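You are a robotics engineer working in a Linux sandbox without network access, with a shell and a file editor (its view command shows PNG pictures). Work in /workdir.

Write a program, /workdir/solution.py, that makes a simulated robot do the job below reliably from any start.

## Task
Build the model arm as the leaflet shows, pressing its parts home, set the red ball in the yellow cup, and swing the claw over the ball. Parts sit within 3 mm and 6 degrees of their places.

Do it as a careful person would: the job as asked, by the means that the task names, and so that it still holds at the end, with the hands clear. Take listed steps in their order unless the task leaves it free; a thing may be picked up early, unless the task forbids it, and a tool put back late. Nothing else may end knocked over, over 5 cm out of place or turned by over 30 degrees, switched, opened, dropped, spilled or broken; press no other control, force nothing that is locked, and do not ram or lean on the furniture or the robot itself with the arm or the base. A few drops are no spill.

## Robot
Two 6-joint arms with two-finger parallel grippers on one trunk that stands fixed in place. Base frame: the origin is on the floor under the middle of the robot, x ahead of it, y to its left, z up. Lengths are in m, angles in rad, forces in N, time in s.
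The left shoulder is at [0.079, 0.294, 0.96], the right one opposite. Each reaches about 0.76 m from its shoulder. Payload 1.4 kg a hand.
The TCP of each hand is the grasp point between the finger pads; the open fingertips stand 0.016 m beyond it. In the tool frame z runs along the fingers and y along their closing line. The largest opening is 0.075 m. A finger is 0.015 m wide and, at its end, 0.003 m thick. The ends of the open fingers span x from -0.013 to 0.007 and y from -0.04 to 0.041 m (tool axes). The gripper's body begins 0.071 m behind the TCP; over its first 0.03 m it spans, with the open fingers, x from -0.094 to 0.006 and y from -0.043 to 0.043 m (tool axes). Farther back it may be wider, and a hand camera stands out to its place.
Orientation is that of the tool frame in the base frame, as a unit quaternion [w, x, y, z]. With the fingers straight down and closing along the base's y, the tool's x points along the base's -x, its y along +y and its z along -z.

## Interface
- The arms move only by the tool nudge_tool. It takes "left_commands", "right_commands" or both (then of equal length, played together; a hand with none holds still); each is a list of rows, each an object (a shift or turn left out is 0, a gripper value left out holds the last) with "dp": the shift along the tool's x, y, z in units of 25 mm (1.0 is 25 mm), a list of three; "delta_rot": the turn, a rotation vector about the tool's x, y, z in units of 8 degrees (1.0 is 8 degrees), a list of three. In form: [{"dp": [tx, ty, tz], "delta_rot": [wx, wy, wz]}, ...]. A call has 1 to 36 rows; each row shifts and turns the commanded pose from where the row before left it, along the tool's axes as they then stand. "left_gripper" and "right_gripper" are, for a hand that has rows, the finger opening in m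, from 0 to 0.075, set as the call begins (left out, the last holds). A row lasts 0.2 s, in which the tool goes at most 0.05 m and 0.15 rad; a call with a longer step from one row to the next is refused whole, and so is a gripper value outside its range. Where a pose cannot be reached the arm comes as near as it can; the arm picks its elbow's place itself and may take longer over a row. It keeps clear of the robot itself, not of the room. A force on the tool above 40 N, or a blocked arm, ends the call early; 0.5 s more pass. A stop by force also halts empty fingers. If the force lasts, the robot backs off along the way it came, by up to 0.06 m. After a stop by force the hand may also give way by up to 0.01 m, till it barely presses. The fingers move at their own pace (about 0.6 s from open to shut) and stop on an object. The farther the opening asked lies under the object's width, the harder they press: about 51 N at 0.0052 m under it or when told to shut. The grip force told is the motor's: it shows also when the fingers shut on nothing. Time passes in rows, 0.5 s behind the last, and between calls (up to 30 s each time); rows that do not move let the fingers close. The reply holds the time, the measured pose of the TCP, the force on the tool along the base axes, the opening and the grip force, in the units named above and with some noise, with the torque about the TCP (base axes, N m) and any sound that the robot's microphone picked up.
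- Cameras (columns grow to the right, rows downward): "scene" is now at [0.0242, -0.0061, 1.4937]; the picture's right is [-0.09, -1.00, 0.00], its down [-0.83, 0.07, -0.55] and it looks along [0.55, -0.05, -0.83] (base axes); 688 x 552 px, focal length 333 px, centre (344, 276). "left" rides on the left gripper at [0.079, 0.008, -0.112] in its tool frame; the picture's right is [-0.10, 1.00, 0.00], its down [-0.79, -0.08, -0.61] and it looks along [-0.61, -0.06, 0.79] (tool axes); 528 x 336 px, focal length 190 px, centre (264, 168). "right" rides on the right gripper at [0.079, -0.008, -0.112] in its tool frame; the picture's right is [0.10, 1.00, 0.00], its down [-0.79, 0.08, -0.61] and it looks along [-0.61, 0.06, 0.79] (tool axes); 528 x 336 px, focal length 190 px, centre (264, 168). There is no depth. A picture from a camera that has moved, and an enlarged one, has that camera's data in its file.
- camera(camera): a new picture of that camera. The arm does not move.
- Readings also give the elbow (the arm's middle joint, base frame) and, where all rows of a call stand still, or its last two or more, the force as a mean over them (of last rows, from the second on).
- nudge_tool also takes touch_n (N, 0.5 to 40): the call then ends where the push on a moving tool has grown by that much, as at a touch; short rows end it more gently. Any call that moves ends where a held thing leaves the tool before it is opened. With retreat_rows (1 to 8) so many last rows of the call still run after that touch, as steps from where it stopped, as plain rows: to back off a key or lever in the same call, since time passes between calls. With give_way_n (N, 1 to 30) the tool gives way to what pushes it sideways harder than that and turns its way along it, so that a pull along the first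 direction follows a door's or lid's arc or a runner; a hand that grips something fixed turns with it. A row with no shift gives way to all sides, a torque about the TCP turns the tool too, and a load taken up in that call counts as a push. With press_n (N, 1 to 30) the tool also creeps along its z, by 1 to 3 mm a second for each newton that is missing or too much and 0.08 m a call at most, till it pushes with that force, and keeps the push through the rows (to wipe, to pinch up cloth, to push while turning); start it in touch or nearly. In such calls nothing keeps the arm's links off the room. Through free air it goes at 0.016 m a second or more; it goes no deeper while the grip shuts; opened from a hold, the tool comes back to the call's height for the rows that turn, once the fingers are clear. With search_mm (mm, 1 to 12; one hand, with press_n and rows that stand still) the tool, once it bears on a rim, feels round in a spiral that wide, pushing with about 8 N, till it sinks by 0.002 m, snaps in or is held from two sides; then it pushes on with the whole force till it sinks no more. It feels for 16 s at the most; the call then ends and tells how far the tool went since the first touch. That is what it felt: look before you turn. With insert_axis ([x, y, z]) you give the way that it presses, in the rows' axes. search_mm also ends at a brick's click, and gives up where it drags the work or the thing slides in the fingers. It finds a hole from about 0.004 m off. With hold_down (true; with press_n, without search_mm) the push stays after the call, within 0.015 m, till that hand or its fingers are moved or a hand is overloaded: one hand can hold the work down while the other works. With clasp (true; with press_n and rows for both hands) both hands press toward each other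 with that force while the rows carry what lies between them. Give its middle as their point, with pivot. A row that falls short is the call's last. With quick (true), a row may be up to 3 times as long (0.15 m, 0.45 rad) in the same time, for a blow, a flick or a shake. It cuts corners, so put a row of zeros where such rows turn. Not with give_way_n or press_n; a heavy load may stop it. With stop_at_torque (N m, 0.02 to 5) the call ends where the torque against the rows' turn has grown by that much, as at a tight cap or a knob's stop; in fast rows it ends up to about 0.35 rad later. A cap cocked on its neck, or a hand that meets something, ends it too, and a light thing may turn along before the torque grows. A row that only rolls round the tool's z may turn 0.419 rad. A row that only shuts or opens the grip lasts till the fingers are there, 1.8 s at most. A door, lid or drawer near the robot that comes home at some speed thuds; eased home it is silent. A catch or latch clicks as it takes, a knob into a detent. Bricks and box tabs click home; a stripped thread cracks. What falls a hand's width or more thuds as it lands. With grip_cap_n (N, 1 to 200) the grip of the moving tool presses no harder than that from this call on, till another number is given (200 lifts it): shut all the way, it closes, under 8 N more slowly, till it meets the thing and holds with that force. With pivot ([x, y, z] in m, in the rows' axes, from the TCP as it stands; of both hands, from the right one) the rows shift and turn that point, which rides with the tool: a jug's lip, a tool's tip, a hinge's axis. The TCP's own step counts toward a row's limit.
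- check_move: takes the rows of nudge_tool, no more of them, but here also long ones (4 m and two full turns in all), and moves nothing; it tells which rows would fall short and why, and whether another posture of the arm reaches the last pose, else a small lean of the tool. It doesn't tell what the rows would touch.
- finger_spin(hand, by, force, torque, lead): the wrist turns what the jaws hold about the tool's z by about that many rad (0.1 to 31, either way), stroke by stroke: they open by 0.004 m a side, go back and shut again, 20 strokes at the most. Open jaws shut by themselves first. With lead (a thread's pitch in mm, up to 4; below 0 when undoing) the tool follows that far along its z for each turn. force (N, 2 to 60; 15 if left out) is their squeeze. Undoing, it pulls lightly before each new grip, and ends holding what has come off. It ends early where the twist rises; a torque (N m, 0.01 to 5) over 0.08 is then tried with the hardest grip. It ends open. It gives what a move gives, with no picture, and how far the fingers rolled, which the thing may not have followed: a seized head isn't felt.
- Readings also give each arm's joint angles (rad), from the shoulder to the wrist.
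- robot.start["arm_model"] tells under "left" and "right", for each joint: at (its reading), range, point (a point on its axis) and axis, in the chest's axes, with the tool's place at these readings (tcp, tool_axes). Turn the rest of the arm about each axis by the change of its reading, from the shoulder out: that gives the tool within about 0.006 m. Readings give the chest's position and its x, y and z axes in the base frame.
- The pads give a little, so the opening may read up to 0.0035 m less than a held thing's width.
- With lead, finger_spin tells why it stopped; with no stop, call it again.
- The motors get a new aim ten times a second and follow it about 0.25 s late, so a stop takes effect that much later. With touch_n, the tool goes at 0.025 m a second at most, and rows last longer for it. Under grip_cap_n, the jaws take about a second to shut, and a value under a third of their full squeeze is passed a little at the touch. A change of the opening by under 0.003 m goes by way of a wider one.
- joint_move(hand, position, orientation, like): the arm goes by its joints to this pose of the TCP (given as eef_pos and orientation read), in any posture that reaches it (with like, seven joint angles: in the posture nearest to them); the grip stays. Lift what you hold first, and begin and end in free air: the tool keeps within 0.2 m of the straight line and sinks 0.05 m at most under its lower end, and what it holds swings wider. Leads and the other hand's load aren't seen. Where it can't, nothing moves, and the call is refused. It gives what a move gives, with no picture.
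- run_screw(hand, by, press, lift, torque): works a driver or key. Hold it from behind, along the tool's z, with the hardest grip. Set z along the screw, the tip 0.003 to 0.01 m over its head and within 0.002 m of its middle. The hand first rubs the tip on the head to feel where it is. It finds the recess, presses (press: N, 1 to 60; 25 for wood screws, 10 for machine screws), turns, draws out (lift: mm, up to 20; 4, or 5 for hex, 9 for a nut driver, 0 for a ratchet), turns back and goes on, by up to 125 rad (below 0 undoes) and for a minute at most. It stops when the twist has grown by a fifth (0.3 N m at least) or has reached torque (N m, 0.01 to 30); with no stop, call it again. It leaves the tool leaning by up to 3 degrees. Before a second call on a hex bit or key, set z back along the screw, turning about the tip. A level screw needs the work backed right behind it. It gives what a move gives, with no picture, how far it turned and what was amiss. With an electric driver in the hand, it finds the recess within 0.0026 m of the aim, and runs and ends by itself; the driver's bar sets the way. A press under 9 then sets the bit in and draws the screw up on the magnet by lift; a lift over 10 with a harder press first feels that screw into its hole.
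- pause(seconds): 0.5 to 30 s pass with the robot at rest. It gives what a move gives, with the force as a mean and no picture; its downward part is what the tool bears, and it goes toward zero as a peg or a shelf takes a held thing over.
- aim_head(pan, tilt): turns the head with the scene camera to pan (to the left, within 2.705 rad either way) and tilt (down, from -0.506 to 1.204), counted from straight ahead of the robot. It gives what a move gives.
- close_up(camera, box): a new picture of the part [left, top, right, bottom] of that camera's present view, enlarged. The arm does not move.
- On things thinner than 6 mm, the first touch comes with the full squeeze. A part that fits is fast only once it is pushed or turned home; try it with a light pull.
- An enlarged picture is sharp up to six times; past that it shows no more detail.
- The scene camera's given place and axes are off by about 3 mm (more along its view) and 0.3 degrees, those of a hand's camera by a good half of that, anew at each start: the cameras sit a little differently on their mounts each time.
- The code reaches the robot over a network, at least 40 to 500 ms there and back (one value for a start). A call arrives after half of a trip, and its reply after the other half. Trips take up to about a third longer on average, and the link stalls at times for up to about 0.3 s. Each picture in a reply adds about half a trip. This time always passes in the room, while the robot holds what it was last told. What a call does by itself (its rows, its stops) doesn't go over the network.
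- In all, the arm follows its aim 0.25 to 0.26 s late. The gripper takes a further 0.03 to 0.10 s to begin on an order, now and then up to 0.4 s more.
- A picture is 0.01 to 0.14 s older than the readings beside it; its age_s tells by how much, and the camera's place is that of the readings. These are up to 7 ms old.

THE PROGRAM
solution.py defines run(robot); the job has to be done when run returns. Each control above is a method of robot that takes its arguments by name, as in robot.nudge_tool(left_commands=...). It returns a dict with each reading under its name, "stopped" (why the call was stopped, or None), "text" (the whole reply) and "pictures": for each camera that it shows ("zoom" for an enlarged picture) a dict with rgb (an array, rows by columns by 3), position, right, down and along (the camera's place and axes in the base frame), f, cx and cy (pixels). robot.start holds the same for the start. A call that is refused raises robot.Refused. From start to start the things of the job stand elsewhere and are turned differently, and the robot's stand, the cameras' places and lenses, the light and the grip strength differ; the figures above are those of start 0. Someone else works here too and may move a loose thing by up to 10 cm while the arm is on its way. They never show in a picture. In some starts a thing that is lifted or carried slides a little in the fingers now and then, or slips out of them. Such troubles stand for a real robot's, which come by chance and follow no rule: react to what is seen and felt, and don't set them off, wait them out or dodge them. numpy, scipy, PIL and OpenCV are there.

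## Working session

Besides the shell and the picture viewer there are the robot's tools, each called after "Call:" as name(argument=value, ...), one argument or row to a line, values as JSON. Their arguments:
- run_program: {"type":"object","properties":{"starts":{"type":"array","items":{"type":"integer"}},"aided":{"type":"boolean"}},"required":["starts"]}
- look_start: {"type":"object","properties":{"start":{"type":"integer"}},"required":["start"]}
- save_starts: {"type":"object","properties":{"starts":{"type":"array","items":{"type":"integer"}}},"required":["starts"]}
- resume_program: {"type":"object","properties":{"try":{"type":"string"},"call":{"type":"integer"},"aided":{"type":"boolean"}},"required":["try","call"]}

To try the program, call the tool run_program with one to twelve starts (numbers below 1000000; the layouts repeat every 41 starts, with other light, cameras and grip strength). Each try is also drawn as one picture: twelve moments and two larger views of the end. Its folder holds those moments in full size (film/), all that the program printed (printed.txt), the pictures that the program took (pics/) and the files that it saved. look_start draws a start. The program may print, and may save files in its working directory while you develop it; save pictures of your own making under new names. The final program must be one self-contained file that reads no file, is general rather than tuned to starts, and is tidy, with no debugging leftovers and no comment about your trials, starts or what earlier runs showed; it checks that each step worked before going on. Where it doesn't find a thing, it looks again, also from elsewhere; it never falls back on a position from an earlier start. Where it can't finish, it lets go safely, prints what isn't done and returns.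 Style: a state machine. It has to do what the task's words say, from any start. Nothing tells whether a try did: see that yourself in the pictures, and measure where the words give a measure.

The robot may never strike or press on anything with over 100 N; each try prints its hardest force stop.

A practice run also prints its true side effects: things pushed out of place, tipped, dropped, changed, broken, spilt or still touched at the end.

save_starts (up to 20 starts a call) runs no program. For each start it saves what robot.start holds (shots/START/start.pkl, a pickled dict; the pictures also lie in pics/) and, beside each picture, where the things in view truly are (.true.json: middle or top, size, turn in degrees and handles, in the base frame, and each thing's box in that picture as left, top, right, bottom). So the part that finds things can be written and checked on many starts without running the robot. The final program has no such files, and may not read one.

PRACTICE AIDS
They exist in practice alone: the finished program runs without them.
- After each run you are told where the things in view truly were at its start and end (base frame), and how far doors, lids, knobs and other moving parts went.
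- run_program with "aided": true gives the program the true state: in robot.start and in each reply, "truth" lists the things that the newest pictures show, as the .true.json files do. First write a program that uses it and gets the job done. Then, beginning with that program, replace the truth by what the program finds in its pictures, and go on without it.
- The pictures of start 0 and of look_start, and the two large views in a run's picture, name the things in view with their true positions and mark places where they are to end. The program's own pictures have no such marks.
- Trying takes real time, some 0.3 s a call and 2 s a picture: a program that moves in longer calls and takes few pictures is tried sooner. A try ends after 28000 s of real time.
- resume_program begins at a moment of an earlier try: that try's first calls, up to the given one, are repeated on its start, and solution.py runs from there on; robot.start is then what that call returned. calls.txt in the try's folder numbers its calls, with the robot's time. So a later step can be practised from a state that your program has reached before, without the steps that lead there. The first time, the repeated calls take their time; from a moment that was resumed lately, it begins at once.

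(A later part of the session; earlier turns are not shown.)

```bash
cd /workdir; ls; wc -l src/*.py dev/*.py; cat mk.sh; ls runs | tail -30
```

```text
__pycache__
bak
dev
mk.sh
pics
runs
shots
solution.py
src
start0
tab.py
tab2.py
    88 src/a_geometry.py
   189 src/b_shapes.py
   297 src/c_parts.py
   282 src/d_vision.py
    78 src/e_kinematics.py
   257 src/f_arm.py
    60 src/g_world.py
   294 src/h_survey.py
   220 src/i_plan.py
   415 src/j_skills.py
   302 src/k_routes.py
   153 src/l_job.py
    19 dev/an1.py
    17 dev/ba.py
    44 dev/ba2.py
    26 dev/ba3.py
    43 dev/ba4.py
    56 dev/cad.py
    29 dev/e10.py
    35 dev/e11.py
    14 dev/e12.py
    18 dev/e13.py
    24 dev/e17.py
    14 dev/e19.py
    26 dev/e21.py
     6 dev/ed.py
    17 dev/kin0.py
    73 dev/lib0.py
    21 dev/meas.py
    10 dev/mont.py
    18 dev/resume.py
    21 dev/show.py
    16 dev/t_board.py
    22 dev/t_fake.py
    24 dev/t_plan.py
    25 dev/t_survey.py
    20 dev/t_why.py
    90 dev/trace.py
    17 dev/truthworld.py
    41 dev/vis.py
  3421 total
#!/bin/sh
# mk.sh [dev files...] : concatenate sources (and dev files) into solution.py
cd /workdir; python3 - "$@" <<'P'
import sys,glob
open('solution.py','w').write('\n\n'.join(open(f).read().rstrip('\n')+'\n' for f in sorted(glob.glob('src/[a-z]_*.py'))+sys.argv[1:]))
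P
python3 -m py_compile solution.py
016_start3
016_start8
017_start0
017_start1
017_start2
017_start3
018_start1
018_start4
018_start8
018_start9
019_start1
020_start1
020_start10
020_start4
020_start5
020_start8
020_start9
021_start1
022_start0
022_start11
022_start12
022_start13
022_start14
022_start15
022_start17
022_start18
022_start2
022_start4
022_start6
022_start7
```

```bash
cd /workdir; cat src/a_geometry.py src/c_parts.py
```

```text
import contextlib
import copy
import enum
import itertools

import cv2
import numpy as np
from scipy.spatial import ConvexHull
from scipy.spatial.transform import Rotation

cv2.setNumThreads(1)

MM = 0.001
DEG = np.pi / 180
EX, EY, EZ = np.eye(3)


# ---------------------------------------------------------------------------------------------
# Poses
# ---------------------------------------------------------------------------------------------

def rot(vector):
    """Rotation matrix of a rotation vector."""
    return cv2.Rodrigues(np.asarray(vector, float))[0]


def rotvec(matrix):
    """Rotation vector of a rotation matrix."""
    skew = np.array([matrix[2, 1] - matrix[1, 2], matrix[0, 2] - matrix[2, 0],
                     matrix[1, 0] - matrix[0, 1]]) / 2
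    sine, cosine = np.linalg.norm(skew), (np.trace(matrix) - 1) / 2
    if cosine < -0.99:
        return cv2.Rodrigues(np.ascontiguousarray(matrix))[0].ravel()
    return skew * np.arctan2(sine, cosine) / max(sine, 1e-12)


def pose(place=(0, 0, 0), turn=None):
    T = np.eye(4)
    T[:3, 3] = place
    if turn is not None:
        T[:3, :3] = turn
    return T


def flat_pose(x, y, z, yaw=0.0):
    return pose((x, y, z), rot(EZ * yaw))


def inverse(T):
    return pose(-T[:3, :3].T @ T[:3, 3], T[:3, :3].T)


def apply(T, points):
    return np.asarray(points) @ T[:3, :3].T + T[:3, 3]


def shifted(T, by):
    return pose(by) @ T


def twist(step, centre):
    """The motion that shifts by step[:3] and turns by step[3:] about centre."""
    turn = rot(step[3:])
    return pose(centre - turn @ centre + step[:3], turn)


def gap(A, B):
    """Shift and turn, in base axes, that lead from pose A to pose B."""
    return np.r_[B[:3, 3] - A[:3, 3], rotvec(B[:3, :3] @ A[:3, :3].T)]


def between(A, B, share):
    step = gap(A, B) * share
    return pose(A[:3, 3] + step[:3], rot(step[3:]) @ A[:3, :3])


def unit(vectors):
    return vectors / np.maximum(np.linalg.norm(vectors, axis=-1, keepdims=True), 1e-12)


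def norm(vector):
    return float(np.linalg.norm(vector))


def yaw_of(T):
    return np.arctan2(T[1, 0], T[0, 0])


# ---------------------------------------------------------------------------------------------
# The kit. Each part has its origin under the middle of its holes, and x along the boom.
# ---------------------------------------------------------------------------------------------

FLAT_VIEW = np.array([EY, EZ, EX]).T
JAW_OUTSIDE = [(9, 14.6), (25.6, 8.1), (36.8, -9.6), (36.1, -31.4), (22.7, -50.6)]
JAW_INSIDE = [(9, 2.1), (19.4, -1.9), (26.2, -13.7), (27.4, -29.8), (18.6, -49)]


def motor(hub):
    shape = Shape()
    shape.box(-30, 30, -14, 14, 0, 15.3, "grey", 1.2)
    shape.box(-29, 29, -13.5, 13.5, 14.3, 32, "white", 3.7)
    shape.prism(ring(15, 18, 11.5), -15, 15, hub, 0.3, SIDE_VIEW)
    shape.side_marks([(15, 18)], 15, 3, "dot")
    shape.side_marks([(x, 6.8) for x in (-23, -15, -7)], 14)
    for x in (-11, 11) if hub == "orange" else ():
        shape.peg(x, 0, 32)
    return shape.done()


def controller():
    shape = Shape()
    shape.box(-24, 24, -38, 38, 0, 16.1, "grey", 1.2)
    shape.box(-24, 24, -38, 38, 16.1, 32, "white", 2.8)
    shape.mark(rectangle(-17.8, 17.8, 3.5, 29.7), 32, "grey")
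    shape.mark(rectangle(-4.8, 4.8, -13.8, -4.2), 32, "orange")
    shape.mark(rectangle(-4.8, 4.8, -23.8, -18.9), 32, "grey")
    shape.mark([(8.8, -13.8), (16.9, -9), (8.8, -4.2)], 32, "silver")
    shape.mark([(-8.8, -4.2), (-16.9, -9), (-8.8, -13.8)], 32, "silver")
    return shape.done()


def strut():
    shape = Shape()
    shape.box(-24, 24, -12, 12, 0, 13, "grey", 1)
    shape.box(9, 41, -11, 11, 67.5, 75, "silver", 1)
    shape.prism([(-21.5, 10), (0.3, 10), (36.7, 68), (14.7, 68)], -10, 10, "white", 0, SIDE_VIEW)
    shape.side_marks([(-4.1 + 5.05 * i, 20.2 + 8.1 * i) for i in range(6)], 10)
    shape.peg(17, 0, 75)
    shape.peg(33, 0, 75)
    return shape.done()


def boom():
    shape = Shape()
    shape.box(-66, 122, -10, 10, 0, 16, "white", 0.6)
    shape.box(122, 148, -22, 22, 0, 16, "orange", 0.8)
    shape.side_marks([(x, 8) for x in range(-58, 120, 10) if abs(x) > 13], 10)
    shape.peg(-50, 0, 16, 28)
    shape.peg(8.3, 0, 16)
    shape.peg(32.3, 0, 16)
    for x, y in itertools.product((129.3, 141.3), (-13, 13)):
        shape.peg(x, y, 16, radius=2.25)
    return shape.done()


def cup():
    shape = Shape()
    shape.prism(ring(0, 0, 20, 36), 0, 20, "yellow", 0.5)
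    shape.mark(ring(0, 0, 15, 36), 20, "amber")
    return shape.done()


def weight():
    shape = Shape()
    shape.prism(ring(0, 0, 15, 36), 0, 11, "steel", 0.5)
    shape.mark(ring(0, 0, 4, 16), 11, "grey")
    return shape.done()


def jaw():
    shape = Shape()
    shape.box(-12, 12, -9, 9, 0, 16, "silver", 0.8)
    for x in (-6, 6):
        shape.mark(ring(x, 0, 2.8, 12), 0, "dot", side=-1)
    for i in range(4):
        shape.prism([JAW_OUTSIDE[i], JAW_INSIDE[i], JAW_INSIDE[i + 1], JAW_OUTSIDE[i + 1]], -6, 6,
                    "silver", 0, FLAT_VIEW, (0, 2) if i < 3 else (0,))
    return shape.done()


def sphere(height, radius, colour):
    shape = Shape()
    shape.ball = radius * MM
    shape.solid([(0, 0, height)], unit(np.array([p for p in itertools.product((-1, -0.4, 0, 0.4, 1), repeat=3)
                                                 if np.abs(p).max() == 1])), radius, colour)
    return shape.done()


def base():
    shape = Shape(3)
    shape.hull(list(itertools.product((-140, 140), (-70, 70), (0, 2))), "black")
    shape.box(-150, 150, -80, 80, 2, 16, "slate", 1.5)
    for x, y in itertools.product(range(-140, 141, 10), (-74.5, 74.5)):
        shape.mark(ring(x, y, 2, 8), 16, "black")
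    for x, y in ((-119, 24), (-119, -24), (8, -50), (48, -50)):
        shape.peg(x, y, 16)
    shape.peg(115.3, 0, 16, 7.6, 4.8)
    shape.prism(ring(-45, 0, 35.2, 36), 16, 22.5, "black")
    return shape.done()


def turntable():
    shape = Shape()
    shape.prism(ring(0, 0, 33, 48), -5.3, 0, "silver", 0.6)
    shape.peg(-16, 0, 0)
    shape.peg(16, 0, 0)
    shape.mark([(21, -6.5), (31.4, 0), (21, 6.5)], 0, "orange")
    return shape.done()


def board():
    """The parts board, with its origin on its floor."""
    shape = Shape(4)
    shape.hull(list(itertools.product((-192, 192), (-97, 97), (-5, 0))), "beige")
    for side in (-1, 1):
        shape.prism(rectangle(-188, 188, side * 98.5 - 2, side * 98.5 + 2), -5, 2.7, "beige", 1.5, seams=(1, 3))
        shape.prism(rectangle(side * 193.2 - 2, side * 193.2 + 2, -93, 93), -5, 2.7, "beige", 1.5, seams=(0, 2))
    return with_stand(shape)


def with_stand(shape):
    shape.box(139.2, 164.8, 13.8, 58.2, 0, 53, "beige", 0.6)
    for x, y in itertools.product((146, 158), (23, 49)):
        shape.peg(x, y, 53, radius=2.25)
    return shape.done()


def leaflet():
    """The leaflet, with its origin at the middle of its foot. Only its lowest pictures are matched."""
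    shape = Shape(6)
    sheet = rot(EX * 61 * DEG)
    shape.prism(rectangle(-210, 210, 2, 130), -4, 0, "white", 0, sheet, seams=(2,))
    shape.hull(np.array(list(itertools.product((-210, 210), (130, 300), (-4, 0)))) @ sheet.T, "white")
    shape.mark(rectangle(105.6, 197, 23, 73), 0, "black", sheet)
    for left in (-201.6, 0):
        shape.mark(rectangle(left, left + 100.8, 9, 98), 0, "white", sheet)
    return shape.done()


def finger(*pieces):
    """The finger on the tool's +y side, with its pad in the plane y = 0, as hulls of cross sections."""
    shape = Shape(3)
    for sections in pieces:
        shape.hull([(x, y, z) for z, back, front, thick in sections for x in (back, front) for y in (0, thick)],
                   "black")
    return shape.done()


def blocks(*boxes):
    shape = Shape()
    for box in boxes:
        shape.hull(list(itertools.product(box[:2], box[2:4], box[4:])), "black")
    return shape.done()


FINGER_SECTIONS = [(16, -4, 4.5, 3), (0, -13, 6, 6), (-22, -29, 7, 12), (-45, -55, 7, 20), (-59, -86, 7, 25),
                   (-71, -88, 7, 25)]
FINGER = finger(*zip(FINGER_SECTIONS, FINGER_SECTIONS[1:]))
FINGER_HULL = finger(FINGER_SECTIONS[:2] + FINGER_SECTIONS[-2:])
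PALM = blocks((-94, 6, -48, 48, -92, -64), (-88, -14, -31, 31, -135, -92), (-80, -8, -36, 36, -205, -135))
LIMB = sphere(0, 45, "black")
CAMERA = blocks((-14, 80, -12, 12, -130, -116), (66, 100, -22, 22, -138, -104))


def gripper(T, opening, fingers=FINGER_HULL):
    """The bodies of a gripper; the last one is its camera."""
    return [Body("finger", fingers, T @ pose(EY * opening / 2)),
            Body("finger", fingers, T @ pose(-EY * opening / 2, np.diag([1.0, -1, 1]))),
            Body("palm", PALM, T), Body("camera", CAMERA, T)]


class Grasp:
    """A pose of the tool in a part's frame. One that is already taken needs less margin than a planned one."""

    def __init__(self, T, width, cost, fits, taken=False):
        self.T, self.width, self.cost, self.fits, self.taken = T, width, cost, fits, taken


TILTS = (0, 10, -10, 20, -20, 30, -30, 38, -38, 44, -44, 50, -50, 60, -60)


def grasps(centre, across, width, depth, cost=0.0, down=-EZ, most=50, fits=True, lowest=1.2):
    """Grasps about one closing line, with the fingertips depth (mm) beyond its centre but not under lowest.

    Those that fit leave the part free to be pressed onto its pegs.
    """
    found = []
    for side, tilt in itertools.product((1, -1), (tilt for tilt in TILTS if abs(tilt) <= most)):
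        y = side * unit(np.array(across, float))
        z = rot(y * tilt * DEG) @ down
        x = np.cross(y, z)
        tip = np.array(centre) + z * depth
        tip[2] = max(tip[2], lowest + max(4.5 * x[2], -7 * x[2])) if down[2] < 0 else tip[2]
        place = (tip - 16 * z + x) * MM
        found.append(Grasp(pose(place, np.array([x, y, z]).T), width * MM, cost + (tilt / 35) ** 2, fits))
    return found


def one_sided(found):
    """A round part has no need of the same grasps from its other side."""
    return found[:len(found) // 2]


def from_below(centre, across, width, depth):
    """Grasps for a part that has fallen on its back."""
    return grasps(centre, across, width, depth, 1.5, EZ, 40, False)


def motor_grasps():
    return (grasps((-4, 0, 17), EY, 27, 12) + grasps((0, 0, 14), EX, 60, 9, 1.0)
            + grasps((-20, 0, 17), EY, 27, 9, 1.0, fits=False) + grasps((15, 0, 18), EY, 30, 9, 1.0)
            + from_below((-8, 0, 8), EY, 28, 7))


def jaw_grasps():
    found = grasps((0, -1, 9.5), EX, 24, 6, most=60, lowest=3)
    for side in (1, -1):
        for i in range(4):
            outside, inside = (np.array(edge[i:i + 2], float) for edge in (JAW_OUTSIDE, JAW_INSIDE))
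            along = unit(outside[1] - outside[0] + inside[1] - inside[0])
            across = np.array([0, -along[1], along[0]])
            width = abs((outside.mean(0) - inside.mean(0)) @ across[1:])
            found += grasps((0, *(outside.mean(0) + inside.mean(0)) / 2), across, width, (6, 5.5, 4.5, 3.5)[i],
                            (1.0, 0.0, 0.3, 1.2)[i], side * EX, 50, False)
    return found


class Kind:
    """A sort of part: its shape, its grasps, the turns that leave it the same, and the ways it can rest.

    It may be laid down in the first of these ways, as many as steady says.
    """

    def __init__(self, shape, holds=(), turns=1, ups=(EZ,), steady=1):
        self.shape, self.holds, self.steady = shape, holds, steady
        self.rests = [shape.resting(up) for up in ups]
        self.turns = [flat_pose(0, 0, 0, 2 * np.pi * i / turns) for i in range(turns)]
        self.outlines, self.pairs = {}, {}


FALLEN_MOTOR = [EZ, EY, -EY, (0.25, 0, 1), (-0.25, 0, 1), (0, 0.25, 1), (0, -0.25, 1), -EZ]
LYING_JAW = [(-1, -0.2, 0.01), (1, -0.2, 0.01), (0, -0.84, -0.55), (0, 0.86, 0.51)]
LEANING_JAW = [(side, y, z) for side in (-1, 1) for y, z in ((0.15, 0), (0, 0.4), (0, -0.4), (0.7, 0.3), (-0.6, -0.2))]
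KINDS = {
    "base": Kind(base()), "turntable": Kind(turntable()), "leaflet": Kind(leaflet()), "board": Kind(board()),
    "ball": Kind(sphere(26, 26, "red"), one_sided(grasps((0, 0, 26), EY, 52, 11)), 18),
    "cup": Kind(cup(), one_sided(grasps((0, 0, 11), EY, 40, 8)) + one_sided(from_below((0, 0, 9), EY, 40, 6)),
                18, [EZ, -EZ, EX]),
    "controller": Kind(controller(), grasps((0, 0, 18), EX, 48, 13) + grasps((0, 21, 18), EX, 48, 11, 0.8)
                       + grasps((0, -21, 18), EX, 48, 11, 0.8) + from_below((0, 12, 10), EX, 48, 8),
                       1, [EZ, -EZ, EX, -EX]),
    "boom": Kind(boom(), grasps((0, 0, 9), EY, 20, 6, lowest=3.5) + grasps((45, 0, 9), EY, 20, 6, fits=False)
                 + grasps((95, 0, 9), EY, 20, 6, 0.7, fits=False) + grasps((-32, 0, 9), EY, 20, 6, 1.2, fits=False),
                 1, [EZ, (0.06, 1, 0), (0.06, -1, 0)]),
    "strut": Kind(strut(), grasps((5, 0, 35), EY, 20, 12) + grasps((0, 0, 7.5), EX, 48, 5, 1.0)
                  + grasps((25, 0, 71), EX, 32, 5, 1.5, fits=False)
                  + grasps((25, 0, 70), EY, 22, 10, 0.5, fits=False), 1, [EZ, EY, -EY]),
    "orange": Kind(motor("orange"), motor_grasps(), 1, FALLEN_MOTOR[:-1]),
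    "blue": Kind(motor("blue"), motor_grasps(), 1, FALLEN_MOTOR),
    "green": Kind(motor("green"), motor_grasps(), 1, FALLEN_MOTOR),
    "weight": Kind(weight(), one_sided(grasps((0, 0, 6), EY, 30, 4.5))
                   + one_sided(grasps((0, 0, 8), EY, 30, 3, 2.0)), 18, [EZ, EX]),
    "jaw": Kind(jaw(), jaw_grasps(), 1, LYING_JAW + LEANING_JAW, 2),
}
BOOM_PUSHES = grasps((85, 0, 9), EY, 20, 6) + grasps((100, 0, 9), EY, 20, 6)
STAND = with_stand(Shape())
STAND_SEATS = [flat_pose(152 * MM, 49 * MM, 53 * MM), flat_pose(152 * MM, 23 * MM, 53 * MM, np.pi)]


class Step:
    """A part's place in the model: the thing that carries it and its pose there (mm, degrees).

    It goes down its pegs by travel, pressed with force at most. Some parts snap home, the others just sit.
    """

    def __init__(self, name, kind, parent, x, y, z, yaw=0, travel=10, force=14.0, snaps=True):
        self.name, self.kind, self.parent, self.force, self.snaps = name, kind, parent, force, snaps
        self.seat, self.travel = flat_pose(x * MM, y * MM, z * MM, yaw * DEG), travel * MM


TURNTABLE_AXIS = flat_pose(-45 * MM, 0, 27.8 * MM)
STEPS = [
    Step("cup", "cup", "base", 115.3, 0, 16, travel=9),
    Step("blue motor", "blue", "base", 28, -50, 16),
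    Step("controller", "controller", "base", -119, 0, 16),
    Step("orange motor", "orange", "turntable", 0, 0, 0),
    Step("strut", "strut", "orange motor", 0, 0, 32),
    Step("boom", "boom", "strut", 25, 0, 75),
    Step("lower counterweight", "weight", "boom", -50, 0, 16.3, travel=27.7, force=4.0, snaps=False),
    Step("upper counterweight", "weight", "boom", -50, 0, 27.4, travel=16.6, force=4.0, snaps=False),
    Step("green motor", "green", "boom", 20.3, 0, 16),
    Step("left jaw", "jaw", "boom", 135.3, 13, 16, force=6.0, snaps=False),
    Step("right jaw", "jaw", "boom", 135.3, -13, 16, 180, force=6.0, snaps=False),
    Step("ball", "ball", "cup", 0, 0, 15.2, travel=5, force=2.0, snaps=False),
]
```

```bash
cd /workdir; cat src/g_world.py src/i_plan.py src/k_routes.py
```

```text
# ---------------------------------------------------------------------------------------------
# What is known of the desk
# ---------------------------------------------------------------------------------------------

class World:
    """The desk's height, the things that lie loose on it, and the model as far as it is built."""

    def __init__(self):
        self.floor, self.least_score = 0.74, 0.5
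        self.loose, self.carried, self.clutter = [], [], []
        self.model, self.unseen, self.refuted = {}, [], []

    def missing(self):
        """The kinds of the things that are not accounted for, large ones first."""
        names = ["leaflet", "board"] + [step.kind for step in STEPS]
        for body in self.loose + self.carried + list(self.model.values())[2:]:
            names.remove(body.name)
        return sorted(names, key=list(KINDS).index)

    def bodies(self, without=None):
        return [body for body in self.loose + list(self.model.values()) if body is not without]

    def scene(self, without=None, extra=()):
        return Scene(self.bodies(without) + self.clutter + list(extra), self.floor)

    def tower(self):
        """The turntable and all that turns with it."""
        names = ["turntable"]
        for step in STEPS:
            if step.parent in names and step.name in self.model:
                names.append(step.name)
        return [self.model[name] for name in names]

    def swing(self):
        """The angle from the cup to the claw, about the turntable's axis."""
        return yaw_of(inverse(self.model["base"].T) @ self.model["turntable"].T)

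    def turn_tower(self, motion):
        for body in self.tower():
            body.T = motion @ body.T

    def move_model(self, motion):
        for body in self.model.values():
            body.T = motion @ body.T

    def seat(self, step):
        return self.model[step.parent].T @ step.seat

    def to_do(self):
        return [step for step in STEPS if step.name not in self.model]

    def imagined(self, steps=(), swing=None):
        """A copy of the world with more parts on the model, or with the claw swung elsewhere."""
        world = copy.copy(self)
        world.model = {name: body.at(body.T) for name, body in self.model.items()}
        for step in steps:
            world.model[step.name] = Body(step.kind, KINDS[step.kind].shape, world.seat(step))
        if swing is not None:
            world.turn_tower(twist(np.r_[0, 0, 0, EZ * (swing - self.swing())], self.model["turntable"].T[:3, 3]))
        return world
# ---------------------------------------------------------------------------------------------
# Planning: clearance, grasps and ways through the air
# ---------------------------------------------------------------------------------------------

class Scene:
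    """Obstacles above a floor: convex solids, each with its planes, its skin and its bounding box.

    Distances are told only up to far.
    """

    def __init__(self, bodies, floor=-np.inf, far=0.04):
        self.floor, self.far, self.planes, self.skins, boxes = floor, far, [], [], []
        for body, solid in ((body, solid) for body in bodies for solid in body.shape.solids):
            normals, corners = solid["normals"] @ body.T[:3, :3].T, apply(body.T, solid["corners"])
            self.planes.append(np.column_stack([normals, solid["offsets"] + normals @ body.T[:3, 3]]))
            self.skins.append(np.column_stack([apply(body.T, solid["skin"][:, :3]), solid["skin"][:, 3]]))
            boxes.append([corners.min(0) - solid["fillet"], corners.max(0) + solid["fillet"]])
        self.low, self.high = np.array(boxes).reshape(-1, 2, 3).swapaxes(0, 1)

    def narrowed(self, level=-np.inf):
        """The scene for close work, with only what stands out over a level."""
        scene = copy.copy(self)
        scene.far, scene.floor = 12 * MM, self.floor if level < self.floor else -np.inf
        scene.high = np.where(self.high[:, 2:] > level, self.high, -np.inf)
        return scene

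    def near(self, points, radius):
        """The solids near some points, and the box in which they count."""
        low, high = points.min(0) - radius - self.far, points.max(0) + radius + self.far
        return np.flatnonzero(((self.low < high) & (self.high > low)).all(1)), low, high

    def distance(self, points, radii, near=None):
        """Least distance of some small spheres from the obstacles."""
        near = self.near(points, radii.max())[0] if near is None else near
        bottoms = points[:, 2] - radii
        least = min(self.far, bottoms.min() - self.floor)
        if len(near):
            planes, some = [self.planes[i] for i in near], bottoms <= self.high[near, 2].max() + self.far
            firsts, planes = np.cumsum([0] + list(map(len, planes[:-1]))), np.concatenate(planes)
            heights = np.maximum.reduceat(points[some] @ planes[:, :3].T - planes[:, 3], firsts, axis=1)
            least = (heights - radii[some, None]).min(initial=least)
        return least

    def clearance(self, body):
        points, radii = skin(body), body.shape.skin[:, 3]
        near, low, high = self.near(points, radii.max())
        least = self.distance(points, radii, near)
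        if len(near):
            theirs = np.concatenate([self.skins[i] for i in near])
            theirs = theirs[((theirs[:, :3] + theirs[:, 3:] > low) & (theirs[:, :3] - theirs[:, 3:] < high)).all(1)]
            least = (body.shape.distance(apply(inverse(body.T), theirs[:, :3])) - theirs[:, 3]).min(initial=least)
        return least

    def leaves_room(self, body, slack):
        cores = apply(body.T, [solid["middle"] for solid in body.shape.solids])
        return self.distance(cores, np.zeros(len(cores))) > 0 and self.clearance(body) > -slack

    def hand_clearance(self, T, opening, hopeless=-np.inf):
        """Clearance of a gripper, with more allowed for the parts far from its fingertips."""
        least = np.inf
        for body, allowance in zip(gripper(T, opening), (0, 0, 4 * MM, 5 * MM)):
            if least > hopeless:
                least = min(least, self.clearance(body) - allowance)
        return least

    def arm_clearance(self, chain, q):
        spine = chain.spine(q)
        return self.distance(spine, np.full(len(spine), LIMB.ball))


def backed(T, distance):
    """The tool drawn back along its fingers."""
    T = T.copy()
    T[..., :3, 3] -= distance * T[..., :3, 2]
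    return T


def raised(T, height):
    T = T.copy()
    T[..., 2, 3] += height
    return T


def outer(T, share=1.0):
    """The pose from which a grasp is approached."""
    return raised(backed(T, share * 0.03), share * 0.02)


def reach_cost(chain, poses, rise=12 * MM, least=0.06):
    """Cost of working at each pose, by the room that the joints have left there and above."""
    q, room = chain.solve(np.array([poses, raised(poses, rise), outer(poses)]))
    room = room.min(0)
    cost = 3 * np.maximum(1 - room / 0.3, 0) ** 2 + 0.1 * np.abs(q[0, ..., 5]) + 1.5 * (1 + poses[..., 2, 2]) ** 2
    return np.where(room > least, cost, np.inf)


def squeeze_cost(clearance, least=1 * MM):
    return np.inf if clearance < least else 4 * max(1 - clearance / (7 * MM), 0) ** 2


class Hold:
    """A grasp of a part that is at a pose, with the tool's pose T and what it costs an arm there."""

    def __init__(self, arm, grasp, part, T, cost=0.0, gape=None):
        self.arm, self.grasp, self.part, self.T, self.cost, self.gape = arm, grasp, part, T, cost, gape

    def check(self, scene, itself, gaps):
        """Add the cost of passing the obstacles, for the best of the gaps beside the part."""
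        T, best = raised(self.T, 2.5 * MM), np.inf
        least = -1.5 * MM if self.grasp.taken else 1 * MM
        whole, beside = scene.narrowed(), scene.narrowed(itself.low[:, 2].min() + 4 * MM)
        for spare, price in gaps:
            if price >= best:
                break
            gape = min(self.grasp.width + 2 * spare, 0.075)
            price += 0.5 * squeeze_cost(whole.hand_clearance(T, gape, least), least)
            cost = 0.0
            for share in (0, 0.4, 1.0):
                if price + cost < best:
                    cost = max(cost, squeeze_cost(beside.hand_clearance(outer(T, share), gape, least), least))
            if price + cost < best and itself.hand_clearance(self.T, gape, least) > least:
                best, self.gape = price + cost, gape
        if best < np.inf and scene.arm_clearance(self.arm.chain, self.arm.chain.solve(self.T)[0]) < least:
            best = np.inf
        self.cost += best


class Manner:
    """How a part may be held: the gaps beside it, and the leans and swivels of the tool, each with a cost.

    A tool that is askew squares the part to its pads as it shuts, and lets it settle as it opens.
    Only a narrow part swivels between the pads; a wide one jams.
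    """

    def __init__(self, gaps, leans=(0,), swivels=(0,)):
        self.gaps = [(spare * MM, cost) for spare, cost in gaps]
        self.askew = [(rot(EX * lean * DEG), rot(EZ * swivel * DEG), abs(lean) / 8 + abs(swivel) / 10)
                      for lean, swivel in itertools.product(leans, swivels)]


TAKING = Manner([(9, 0.0), (5, 0.8)], (0, -12, 12), (0, -20, 20))
LAYING = Manner([(9, 0.0), (5, 0.4), (3, 1.0)], (0, -14, 14))
FITTING = Manner([(9, 0.0), (5, 0.4), (3, 1.0)])
PASSING_GAPS = (6 * MM, 9 * MM)


def lowest(shape, T):
    return (apply(T, shape.skin[:, :3])[:, 2] - shape.skin[:, 3]).min()


def best_hold(arm, grasp, kind, T, scene, manner, rise=12 * MM):
    """The best way to have a part at T in a grasp, or None."""
    if (T @ grasp.T)[2, 2] > -0.2 and len(kind.turns) == 1:
        return None
    askew = manner.askew if len(kind.turns) == 1 and kind.shape.radius < 0.08 else manner.askew[:1]
    askew = [each for each in askew if grasp.width < 32 * MM or each[1][0, 0] == 1]
    ways = [(T @ turn, *each) for turn in kind.turns for each in askew]
    tools = np.array([part @ grasp.T for part, *_ in ways])
    for tool, (_, lean, swivel, _) in zip(tools, ways):
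        tip = apply(tool, 10 * MM * EZ)
        tool[:3, :3] = swivel @ tool[:3, :3] @ lean
        tool[:3, 3] = tip - 10 * MM * tool[:3, 2]
    costs = reach_cost(arm.chain, tools, rise, 0.02 if grasp.taken else 0.06) + [each[-1] for each in ways]
    costs[tools[:, 2, 2] > -0.4] = np.inf
    best, itself = None, None
    for index in np.argsort(costs):
        if costs[index] >= (best.cost - 0.2 if best else np.inf):
            break
        itself = itself or Scene([Body("", kind.shape, T)], far=7 * MM)
        part, tool = ways[index][0], tools[index]
        if manner is LAYING:
            tool = raised(tool, lowest(kind.shape, part) - lowest(kind.shape, tool @ inverse(grasp.T)))
        hold = Hold(arm, grasp, part, tool, costs[index])
        hold.check(scene, itself, manner.gaps)
        if hold.cost < (best.cost if best else np.inf):
            best = hold
    return best


def eased(corners, stride=0.085):
    """Joint angles along a chain of straight legs, with a gentle start and end."""
    corners = np.array(corners)
    lengths = np.abs(np.diff(corners, axis=0) * (1, 1, 1, 0.7, 0.7, 0.65)).max(1) + 1e-9
    marks = np.r_[0, np.cumsum(lengths)]
    count = int(marks[-1] / stride) + 3
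    pace = np.minimum(np.minimum(np.arange(count), np.arange(count)[::-1]) + 1, 3.0)
    stops = np.cumsum(pace) / pace.sum() * marks[-1]
    return np.array([np.interp(stops, marks, corners[:, joint]) for joint in range(6)]).T


def way(arm, goal, scene):
    """A path of joint angles to the goal on which the arm and its load keep clear of the scene."""
    def clearance(q):
        T = arm.chain.forward(q)
        least = min(scene.hand_clearance(T, arm.opening), scene.arm_clearance(arm.chain, q))
        return min(least, scene.clearance(arm.load.at(T @ arm.grip))) if arm.load else least

    def lifted(q, by):
        return np.clip(q + by, arm.chain.limits[:, 0] + 0.08, arm.chain.limits[:, 1] - 0.08)

    lifts = np.array([(0, 0, 0, 0, 0, 0), (0, -0.12, 0, 0.06, 0, 0), (0, -0.28, 0.08, 0.1, 0, 0),
                      (0, -0.5, 0.22, 0.15, 0, 0), (0, -0.8, 0.45, 0.15, 0, 0)])
    ends = np.array([arm.q, goal])
    at_ends = np.array([clearance(q) for q in ends]) - 1 * MM
    best = (-np.inf, None)
    for first, second in sorted(itertools.product(range(len(lifts)), repeat=2), key=sum):
        corners = [arm.q, lifted(arm.q, lifts[first]), lifted(goal, lifts[second]), goal]
        samples, worst = eased(corners, 0.05), np.inf
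        for q in samples[np.argsort(np.arange(len(samples)) % 5)]:
            wanted = min(0.025, *(at_ends + 0.05 * np.linalg.norm(ends - q, axis=1)))
            worst = min(worst, clearance(q) - wanted)
            if worst <= best[0]:
                break
        if worst > best[0]:
            best = (worst, corners)
        if worst >= 0:
            break
    if best[0] < -0.02:
        raise Trouble(f"there is no free way for the {arm.hand} arm")
    return eased(best[1])
# ---------------------------------------------------------------------------------------------
# Routes of a part to its seat: straight there, by a free spot, or from hand to hand
# ---------------------------------------------------------------------------------------------

class State(enum.Enum):
    (BEGIN, SURVEY, SEARCH, CHOOSE, PICK, STAGE, HAND_OVER, MOUNT, INSPECT, SWING, VERIFY, RECOVER, GIVE_UP,
     DONE) = range(14)


class Route:
    """What is to be done next with a part: the state, the holds that it needs, and the cost of all the way."""

    def __init__(self, cost=np.inf, state=None, *holds, angle=None):
        self.cost, self.state, self.holds, self.angle = cost, state, holds, angle


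def cheapest(routes):
    return min(routes, key=lambda route: route.cost, default=Route())


class Router:
    """Plans for one part and one seat. A clasp is a pair of an arm and a grasp."""

    STAGING, PASSING = 3.0, 4.0

    def __init__(self, world, arms, part, step, misgivings):
        self.world, self.arms, self.part, self.step, self.misgivings = world, arms, part, step, misgivings
        self.kind, self.scene = KINDS[part.name], world.scene(without=part)
        self.clasps = list(itertools.product(arms, self.kind.holds))

    def holds(self, clasps, T, manner, rise=12 * MM):
        found = {clasp: best_hold(*clasp, self.kind, T, self.scene, manner, rise) for clasp in clasps}
        return {clasp: hold for clasp, hold in found.items() if hold}

    def price(self, clasp):
        """The cost of a clasp, with that of the troubles that it and its like have had."""
        arm, grasp = clasp
        return grasp.cost + self.misgivings.get(clasp, 0) + self.misgivings.get((arm, grasp.width), 0)

    def mounts(self, clasps):
        """For each clasp that can press the part home, the route that does so."""
        holds = self.holds([clasp for clasp in clasps if clasp[1].fits], self.world.seat(self.step), FITTING,
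                           self.step.travel + 12 * MM)
        return {clasp: Route(hold.cost + clasp[1].taken * clasp[1].cost, State.MOUNT, hold)
                for clasp, hold in holds.items()}

    def spots(self, rests):
        """Poses in which the part would rest on the board, on the base or between them, with a cost for each."""
        plates = [(body, *PLATES[body.name]) for body in self.world.bodies() if body.name in PLATES]
        corners = [apply(body.T, np.c_[rectangle(-x, x, -y, y), np.zeros(4)]) for body, (x, y), _ in plates]
        desk = ConvexHull(np.concatenate(corners)[:, :2]).equations
        grid = list(itertools.product(np.arange(0.27, 0.63, 0.025), np.arange(-0.35, 0.3, 0.025)))
        places, costs = [], []
        for rest in rests:
            low = skin(self.part.at(rest))
            if any(rest is steady for steady in self.kind.rests):
                low = low[low[:, 2] < low[:, 2].min() + 6 * MM]
            low = cv2.convexHull(low[:, :2].astype(np.float32))[:, 0] @ np.eye(2, 3)
            for yaw in np.arange(0, 360, 20 * len(self.kind.turns)) * DEG:
                poses = np.array([flat_pose(x, y, self.world.floor, yaw) for x, y in grid])
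                feet = poses[:, None, :3, 3] + low @ rot(EZ * yaw).T
                cost = np.where((feet[..., :2] @ desk[:, :2].T + desk[:, 2]).max((1, 2)) < -5 * MM, 0.2, np.inf)
                for body, half, top in plates:
                    within = (np.abs(apply(inverse(body.T), feet)[..., :2]) < half - 10 * MM).all((1, 2))
                    poses[within, 2, 3], cost[within] = body.T[2, 3] + top, 0.5 * (body.name == "base")
                places.append(poses[cost < np.inf] @ rest)
                costs.append(cost[cost < np.inf])
        return np.concatenate(places), np.concatenate(costs)

    def staged(self, firsts, onward):
        """The cheapest route that lays the part down from one clasp and takes it up in another.

        firsts and onward give the cost of the way to and from each clasp.
        """
        def table(costs):
            return np.array([cost + np.min([reach_cost(arm.chain, places @ (turn @ grasp.T))
                                            for turn in self.kind.turns], axis=0)
                             for (arm, grasp), cost in costs.items()])

        def best_at(costs, bounds, T, manner):
            best = Route()
            for bound, clasp in sorted(zip(bounds, costs), key=lambda pair: pair[0])[:8]:
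                hold = bound < best.cost - 0.2 and best_hold(*clasp, self.kind, T, self.scene, manner)
                best = cheapest([best, Route(costs[clasp] + hold.cost, None, hold)]) if hold else best
            return best

        if not firsts or not onward:
            return Route()
        places, extra = self.spots(self.kind.rests[:self.kind.steady])
        putting, taking = table(firsts), table(onward)
        bounds = self.STAGING + extra + putting.min(0) + taking.min(0)
        best, tried = Route(), []
        for index in np.argsort(bounds):
            T = places[index]
            if bounds[index] >= best.cost - 0.3 or len(tried) > (15 if best.state else 80):
                break
            if any(np.abs((T - other) * (0.04, 0.04, 0.04, 1)).max() < 0.026 for other in tried) \
                    or self.scene.clearance(self.part.at(raised(T, 10 * MM))) < 9 * MM:
                continue
            tried.append(T)
            take = best_at(onward, taking[:, index], T, TAKING)
            put = best_at(firsts, putting[:, index], T, LAYING) if take.holds else take
            best = cheapest([best, Route(self.STAGING + extra[index] + put.cost + take.cost, State.STAGE, *put.holds)])
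        return best

    def anywhere(self, firsts):
        """The route that only puts the part down, however it then comes to lie."""
        (arm, grasp), = firsts
        rests = [self.kind.shape.resting(grasp.T[:3, :3] @ rot(EY * tilt * DEG) @ -EZ) for tilt in (0, -25, 25)]
        rests = [raised(rest, max(2 * MM - apply(rest @ grasp.T, 18 * MM * EZ)[2], 0)) for rest in rests]
        places, costs = self.spots(rests + self.kind.rests[:self.kind.steady])
        costs += reach_cost(arm.chain, places @ grasp.T) + 100 * (places @ np.r_[self.kind.shape.middle, 1])[:, 2]
        for T in places[np.argsort(costs)[:3000:10]]:
            hold = (self.scene.clearance(self.part.at(raised(T, 20 * MM))) > 19 * MM
                    and best_hold(arm, grasp, self.kind, T, self.scene, LAYING))
            if hold:
                return Route(hold.cost, State.STAGE, hold)
        return Route()

    def meetings(self):
        """Poses of the part in the air between the arms."""
        ahead = np.mean([body.T[0, 3] for body in self.world.bodies() if body.name in PLATES])
        turns = Rotation.random(1200, random_state=0).as_matrix()
        return np.array([pose((ahead - back, side, self.world.floor + height), turn)
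                         for back, side, height in ((0.04, 0.0, 0.13), (0.05, 0.07, 0.16), (0.08, 0.0, 0.22))
                         for turn in turns])

    def get_along(self, giving, taking):
        """The cost of two grippers passing each other on one part."""
        key = (giving, taking)
        if key not in self.kind.pairs:
            part = [self.part.at(np.eye(4))]
            gapes = [grasp.width + 2 * spare for grasp, spare in zip(key, PASSING_GAPS)]
            least = np.inf
            for mover, other in ((1, 0), (0, 1)):
                there = Scene(gripper(key[other].T, key[other].width))
                for back in (0, 0.02, 0.05):
                    T = backed(key[mover].T, back)
                    if least > 3 * MM:
                        least = min(least, there.hand_clearance(T, gapes[mover]))
                    if least > 3 * MM and not giving.taken and Scene(part).hand_clearance(T, gapes[mover]) < 1 * MM:
                        least = 0
            self.kind.pairs[key] = squeeze_cost(least / 3, 1 * MM)
        return self.kind.pairs[key]

    def passes(self, clasps, onward):
        """For each clasp, the cheapest route that hands the part to the other arm."""
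        def arms_clear(give, take):
            postures = [hold.arm.chain.solve(hold.T)[0] for hold in (give, take)]
            giver = Scene(give.arm.bodies(postures[0], give.gape))
            return (min(giver.arm_clearance(take.arm.chain, postures[1]), giver.hand_clearance(take.T, take.gape) * 5,
                        self.scene.clearance(self.part.at(give.part)) - 10 * MM,
                        *(self.scene.hand_clearance(hold.T, hold.gape) for hold in (give, take)),
                        *(self.scene.arm_clearance(hold.arm.chain, q) for hold, q in zip((give, take), postures)))
                    > 12 * MM)

        def in_air(arm, grasp):
            return reach_cost(arm.chain, places @ grasp.T, least=0.02 if grasp.taken else 0.12) \
                + np.where(arm.chain.solve(backed(places @ grasp.T, 0.06))[1] > 0.03, 0, np.inf)

        places = self.meetings()
        taking = {clasp: cost + in_air(*clasp) for clasp, cost in onward.items()}
        routes = {}
        for giver, grasp in clasps:
            takers = [clasp for clasp in taking if clasp[0] is not giver]
            giving, best = takers and in_air(giver, grasp), Route()
            for clasp in sorted(takers, key=lambda clasp: (giving + taking[clasp]).min()):
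                costs = self.PASSING + giving + taking[clasp]
                costs += self.get_along(grasp, clasp[1]) if costs.min() < best.cost - 0.3 else np.inf
                for index in np.argsort(costs)[:12]:
                    if costs[index] >= best.cost:
                        break
                    holds = [Hold(arm, each, places[index], places[index] @ each.T, gape=each.width + 2 * spare)
                             for (arm, each), spare in zip(((giver, grasp), clasp), PASSING_GAPS)]
                    best = Route(costs[index], State.HAND_OVER, *holds) if arms_clear(*holds) else best
            if best.state:
                routes[giver, grasp] = best
        return routes

    def costs_of(self, routes):
        return {clasp: route.cost + self.price(clasp) for clasp, route in routes.items() if not clasp[1].taken}

    def from_above(self):
        """The clasps that suit the part when it has been laid down."""
        return [clasp for clasp in self.clasps
                if any((rest @ clasp[1].T)[2, 2] < -0.75 for rest in self.kind.rests[:self.kind.steady])]

    def onward(self, firsts):
        """The cheapest route from any of some clasps, each with the cost of getting it."""
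        def joined(routes):
            return [Route(firsts[clasp] + route.cost, route.state, *route.holds)
                    for clasp, route in routes.items() if clasp in firsts]

        mounts = self.mounts(firsts)
        best = cheapest(joined(mounts))
        floor = min(firsts.values(), default=np.inf)
        if best.cost > floor + self.STAGING + 1:
            mounts = self.costs_of({**mounts, **self.mounts(clasp for clasp in self.clasps if clasp not in firsts)})
            best = cheapest([best, self.staged(firsts, mounts)])
            if best.cost > floor + self.PASSING + 5 and mounts:
                best = cheapest([best] + joined(self.passes(firsts, mounts)))
            if best.cost > floor + self.STAGING + self.PASSING + 6 and mounts:
                best = cheapest([best, self.staged(firsts, self.costs_of(self.passes(self.from_above(), mounts)))])
        return best

    def aside(self, firsts):
        """The route that lays the part where it can best be fetched when its turn comes."""
        mounts = self.costs_of(self.mounts(self.clasps))
        costs = {clasp: 15 + self.price(clasp) for clasp in self.from_above()}
        if self.part.name == "jaw":
            costs.update(self.costs_of(self.passes(costs, mounts)))
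        return self.staged(firsts, {**costs, **mounts})

    def picks(self):
        """For each clasp that can take the part where it lies, the hold."""
        return self.holds(self.clasps, self.part.T, TAKING)

    def from_rest(self, picks, plan):
        """The route that begins with picking the part up."""
        best = plan({clasp: hold.cost + self.price(clasp) for clasp, hold in picks.items()})
        if not best.state:
            return best
        return Route(best.cost, State.PICK, picks[best.holds[0].arm, best.holds[0].grasp])

    def from_hand(self, arm, plan):
        """The route of the part as it really lies in the fingers. A grasp that has failed is rather changed."""
        doubt = 3 * self.misgivings.get((arm, arm.grasp), 0) ** 2
        firsts = {(arm, Grasp(inverse(arm.grip), arm.grasp.width, doubt, arm.grasp.fits, taken=True)): 0.0}
        route = plan(firsts)
        return route if route.state else self.anywhere(firsts)


def ease_of_pick(world, arms, part):
    """The cost of the easiest way to take a part where it lies."""
    kind, scene, best = KINDS[part.name], world.scene(without=part), np.inf
    for arm, grasp in sorted(itertools.product(arms, kind.holds), key=lambda clasp: clasp[1].cost):
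        hold = grasp.cost < best - 1 and best_hold(arm, grasp, kind, part.T, scene, TAKING)
        best = min(best, grasp.cost + hold.cost) if hold else best
    return best


def swing_route(world, arms, target):
    """The push on the boom that brings it nearest to an angle."""
    kind, routes = KINDS["boom"], []
    angles = np.linspace(world.swing(), target, int(abs(target - world.swing()) / (10 * DEG)) + 2)
    worlds = [world.imagined(swing=angle) for angle in angles]
    scenes = [each.scene(without=each.model["boom"]) for each in worlds]
    for arm, grasp in itertools.product(arms, BOOM_PUSHES):
        holds = list(itertools.takewhile(bool, (best_hold(arm, grasp, kind, each.model["boom"].T, scene, FITTING)
                                                for each, scene in zip(worlds, scenes))))
        if len(holds) > 1:
            holds[0].gape = min(hold.gape for hold in holds)
            cost = grasp.cost + max(hold.cost for hold in holds) + 4 * (len(angles) - len(holds))
            routes.append(Route(cost, State.SWING, holds[0], angle=angles[len(holds) - 1]))
    return cheapest(routes)


def room_route(world, arms, step):
    """A swing of the claw, if that makes a seat much easier to reach. It keeps the claw away from the cup."""
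    def ease(angle):
        router = Router(world.imagined(swing=angle), arms, Body(step.kind, KINDS[step.kind].shape), step, {})
        return min(router.costs_of(router.mounts(router.clasps)).values(), default=np.inf)

    present = ease(None) if "boom" in world.model else 0
    if present > 5.5:
        cost, angle = min((ease(angle) + abs(angle - world.swing()), angle) for angle in np.arange(20, 51, 6) * DEG)
        if cost < present - 1.5:
            return swing_route(world, arms, angle)
    return Route()


def next_route(world, arms, misgivings):
    """The part to be moved next, and its route."""
    steps = world.to_do()

    def early(part):
        """A part that the next step would bury is first laid aside."""
        index = max(i for i, step in enumerate(steps) if step.kind == part.name)
        return Router(world.imagined(steps[:index]), arms, part, steps[index], misgivings)

    for arm in arms:
        if arm.load:
            router = Router(world, arms, arm.load, steps[0], misgivings)
            if arm.load.name == steps[0].kind:
                return arm.load, router.from_hand(arm, router.onward)
            router = early(arm.load)
            return arm.load, router.from_hand(arm, router.aside)
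    route = room_route(world, arms, steps[0])
    if route.state:
        return None, route
    after = world.imagined(steps[:1])
    for part in world.loose:
        if KINDS[part.name].holds and part.name != steps[0].kind:
            later = ease_of_pick(after, arms, part) if norm(part.middle - world.seat(steps[0])[:3, 3]) < 0.3 else 0
            if later > 3 and later > ease_of_pick(world, arms, part) + 1.5:
                router = early(part)
                route = router.from_rest(Router(world, arms, part, steps[0], {}).picks(), router.aside)
                if route.state:
                    return part, route
    routers = [Router(world, arms, part, steps[0], misgivings) for part in world.loose if part.name == steps[0].kind]
    return min(((router.part, router.from_rest(router.picks(), router.onward)) for router in routers),
               key=lambda pair: pair[1].cost)
```

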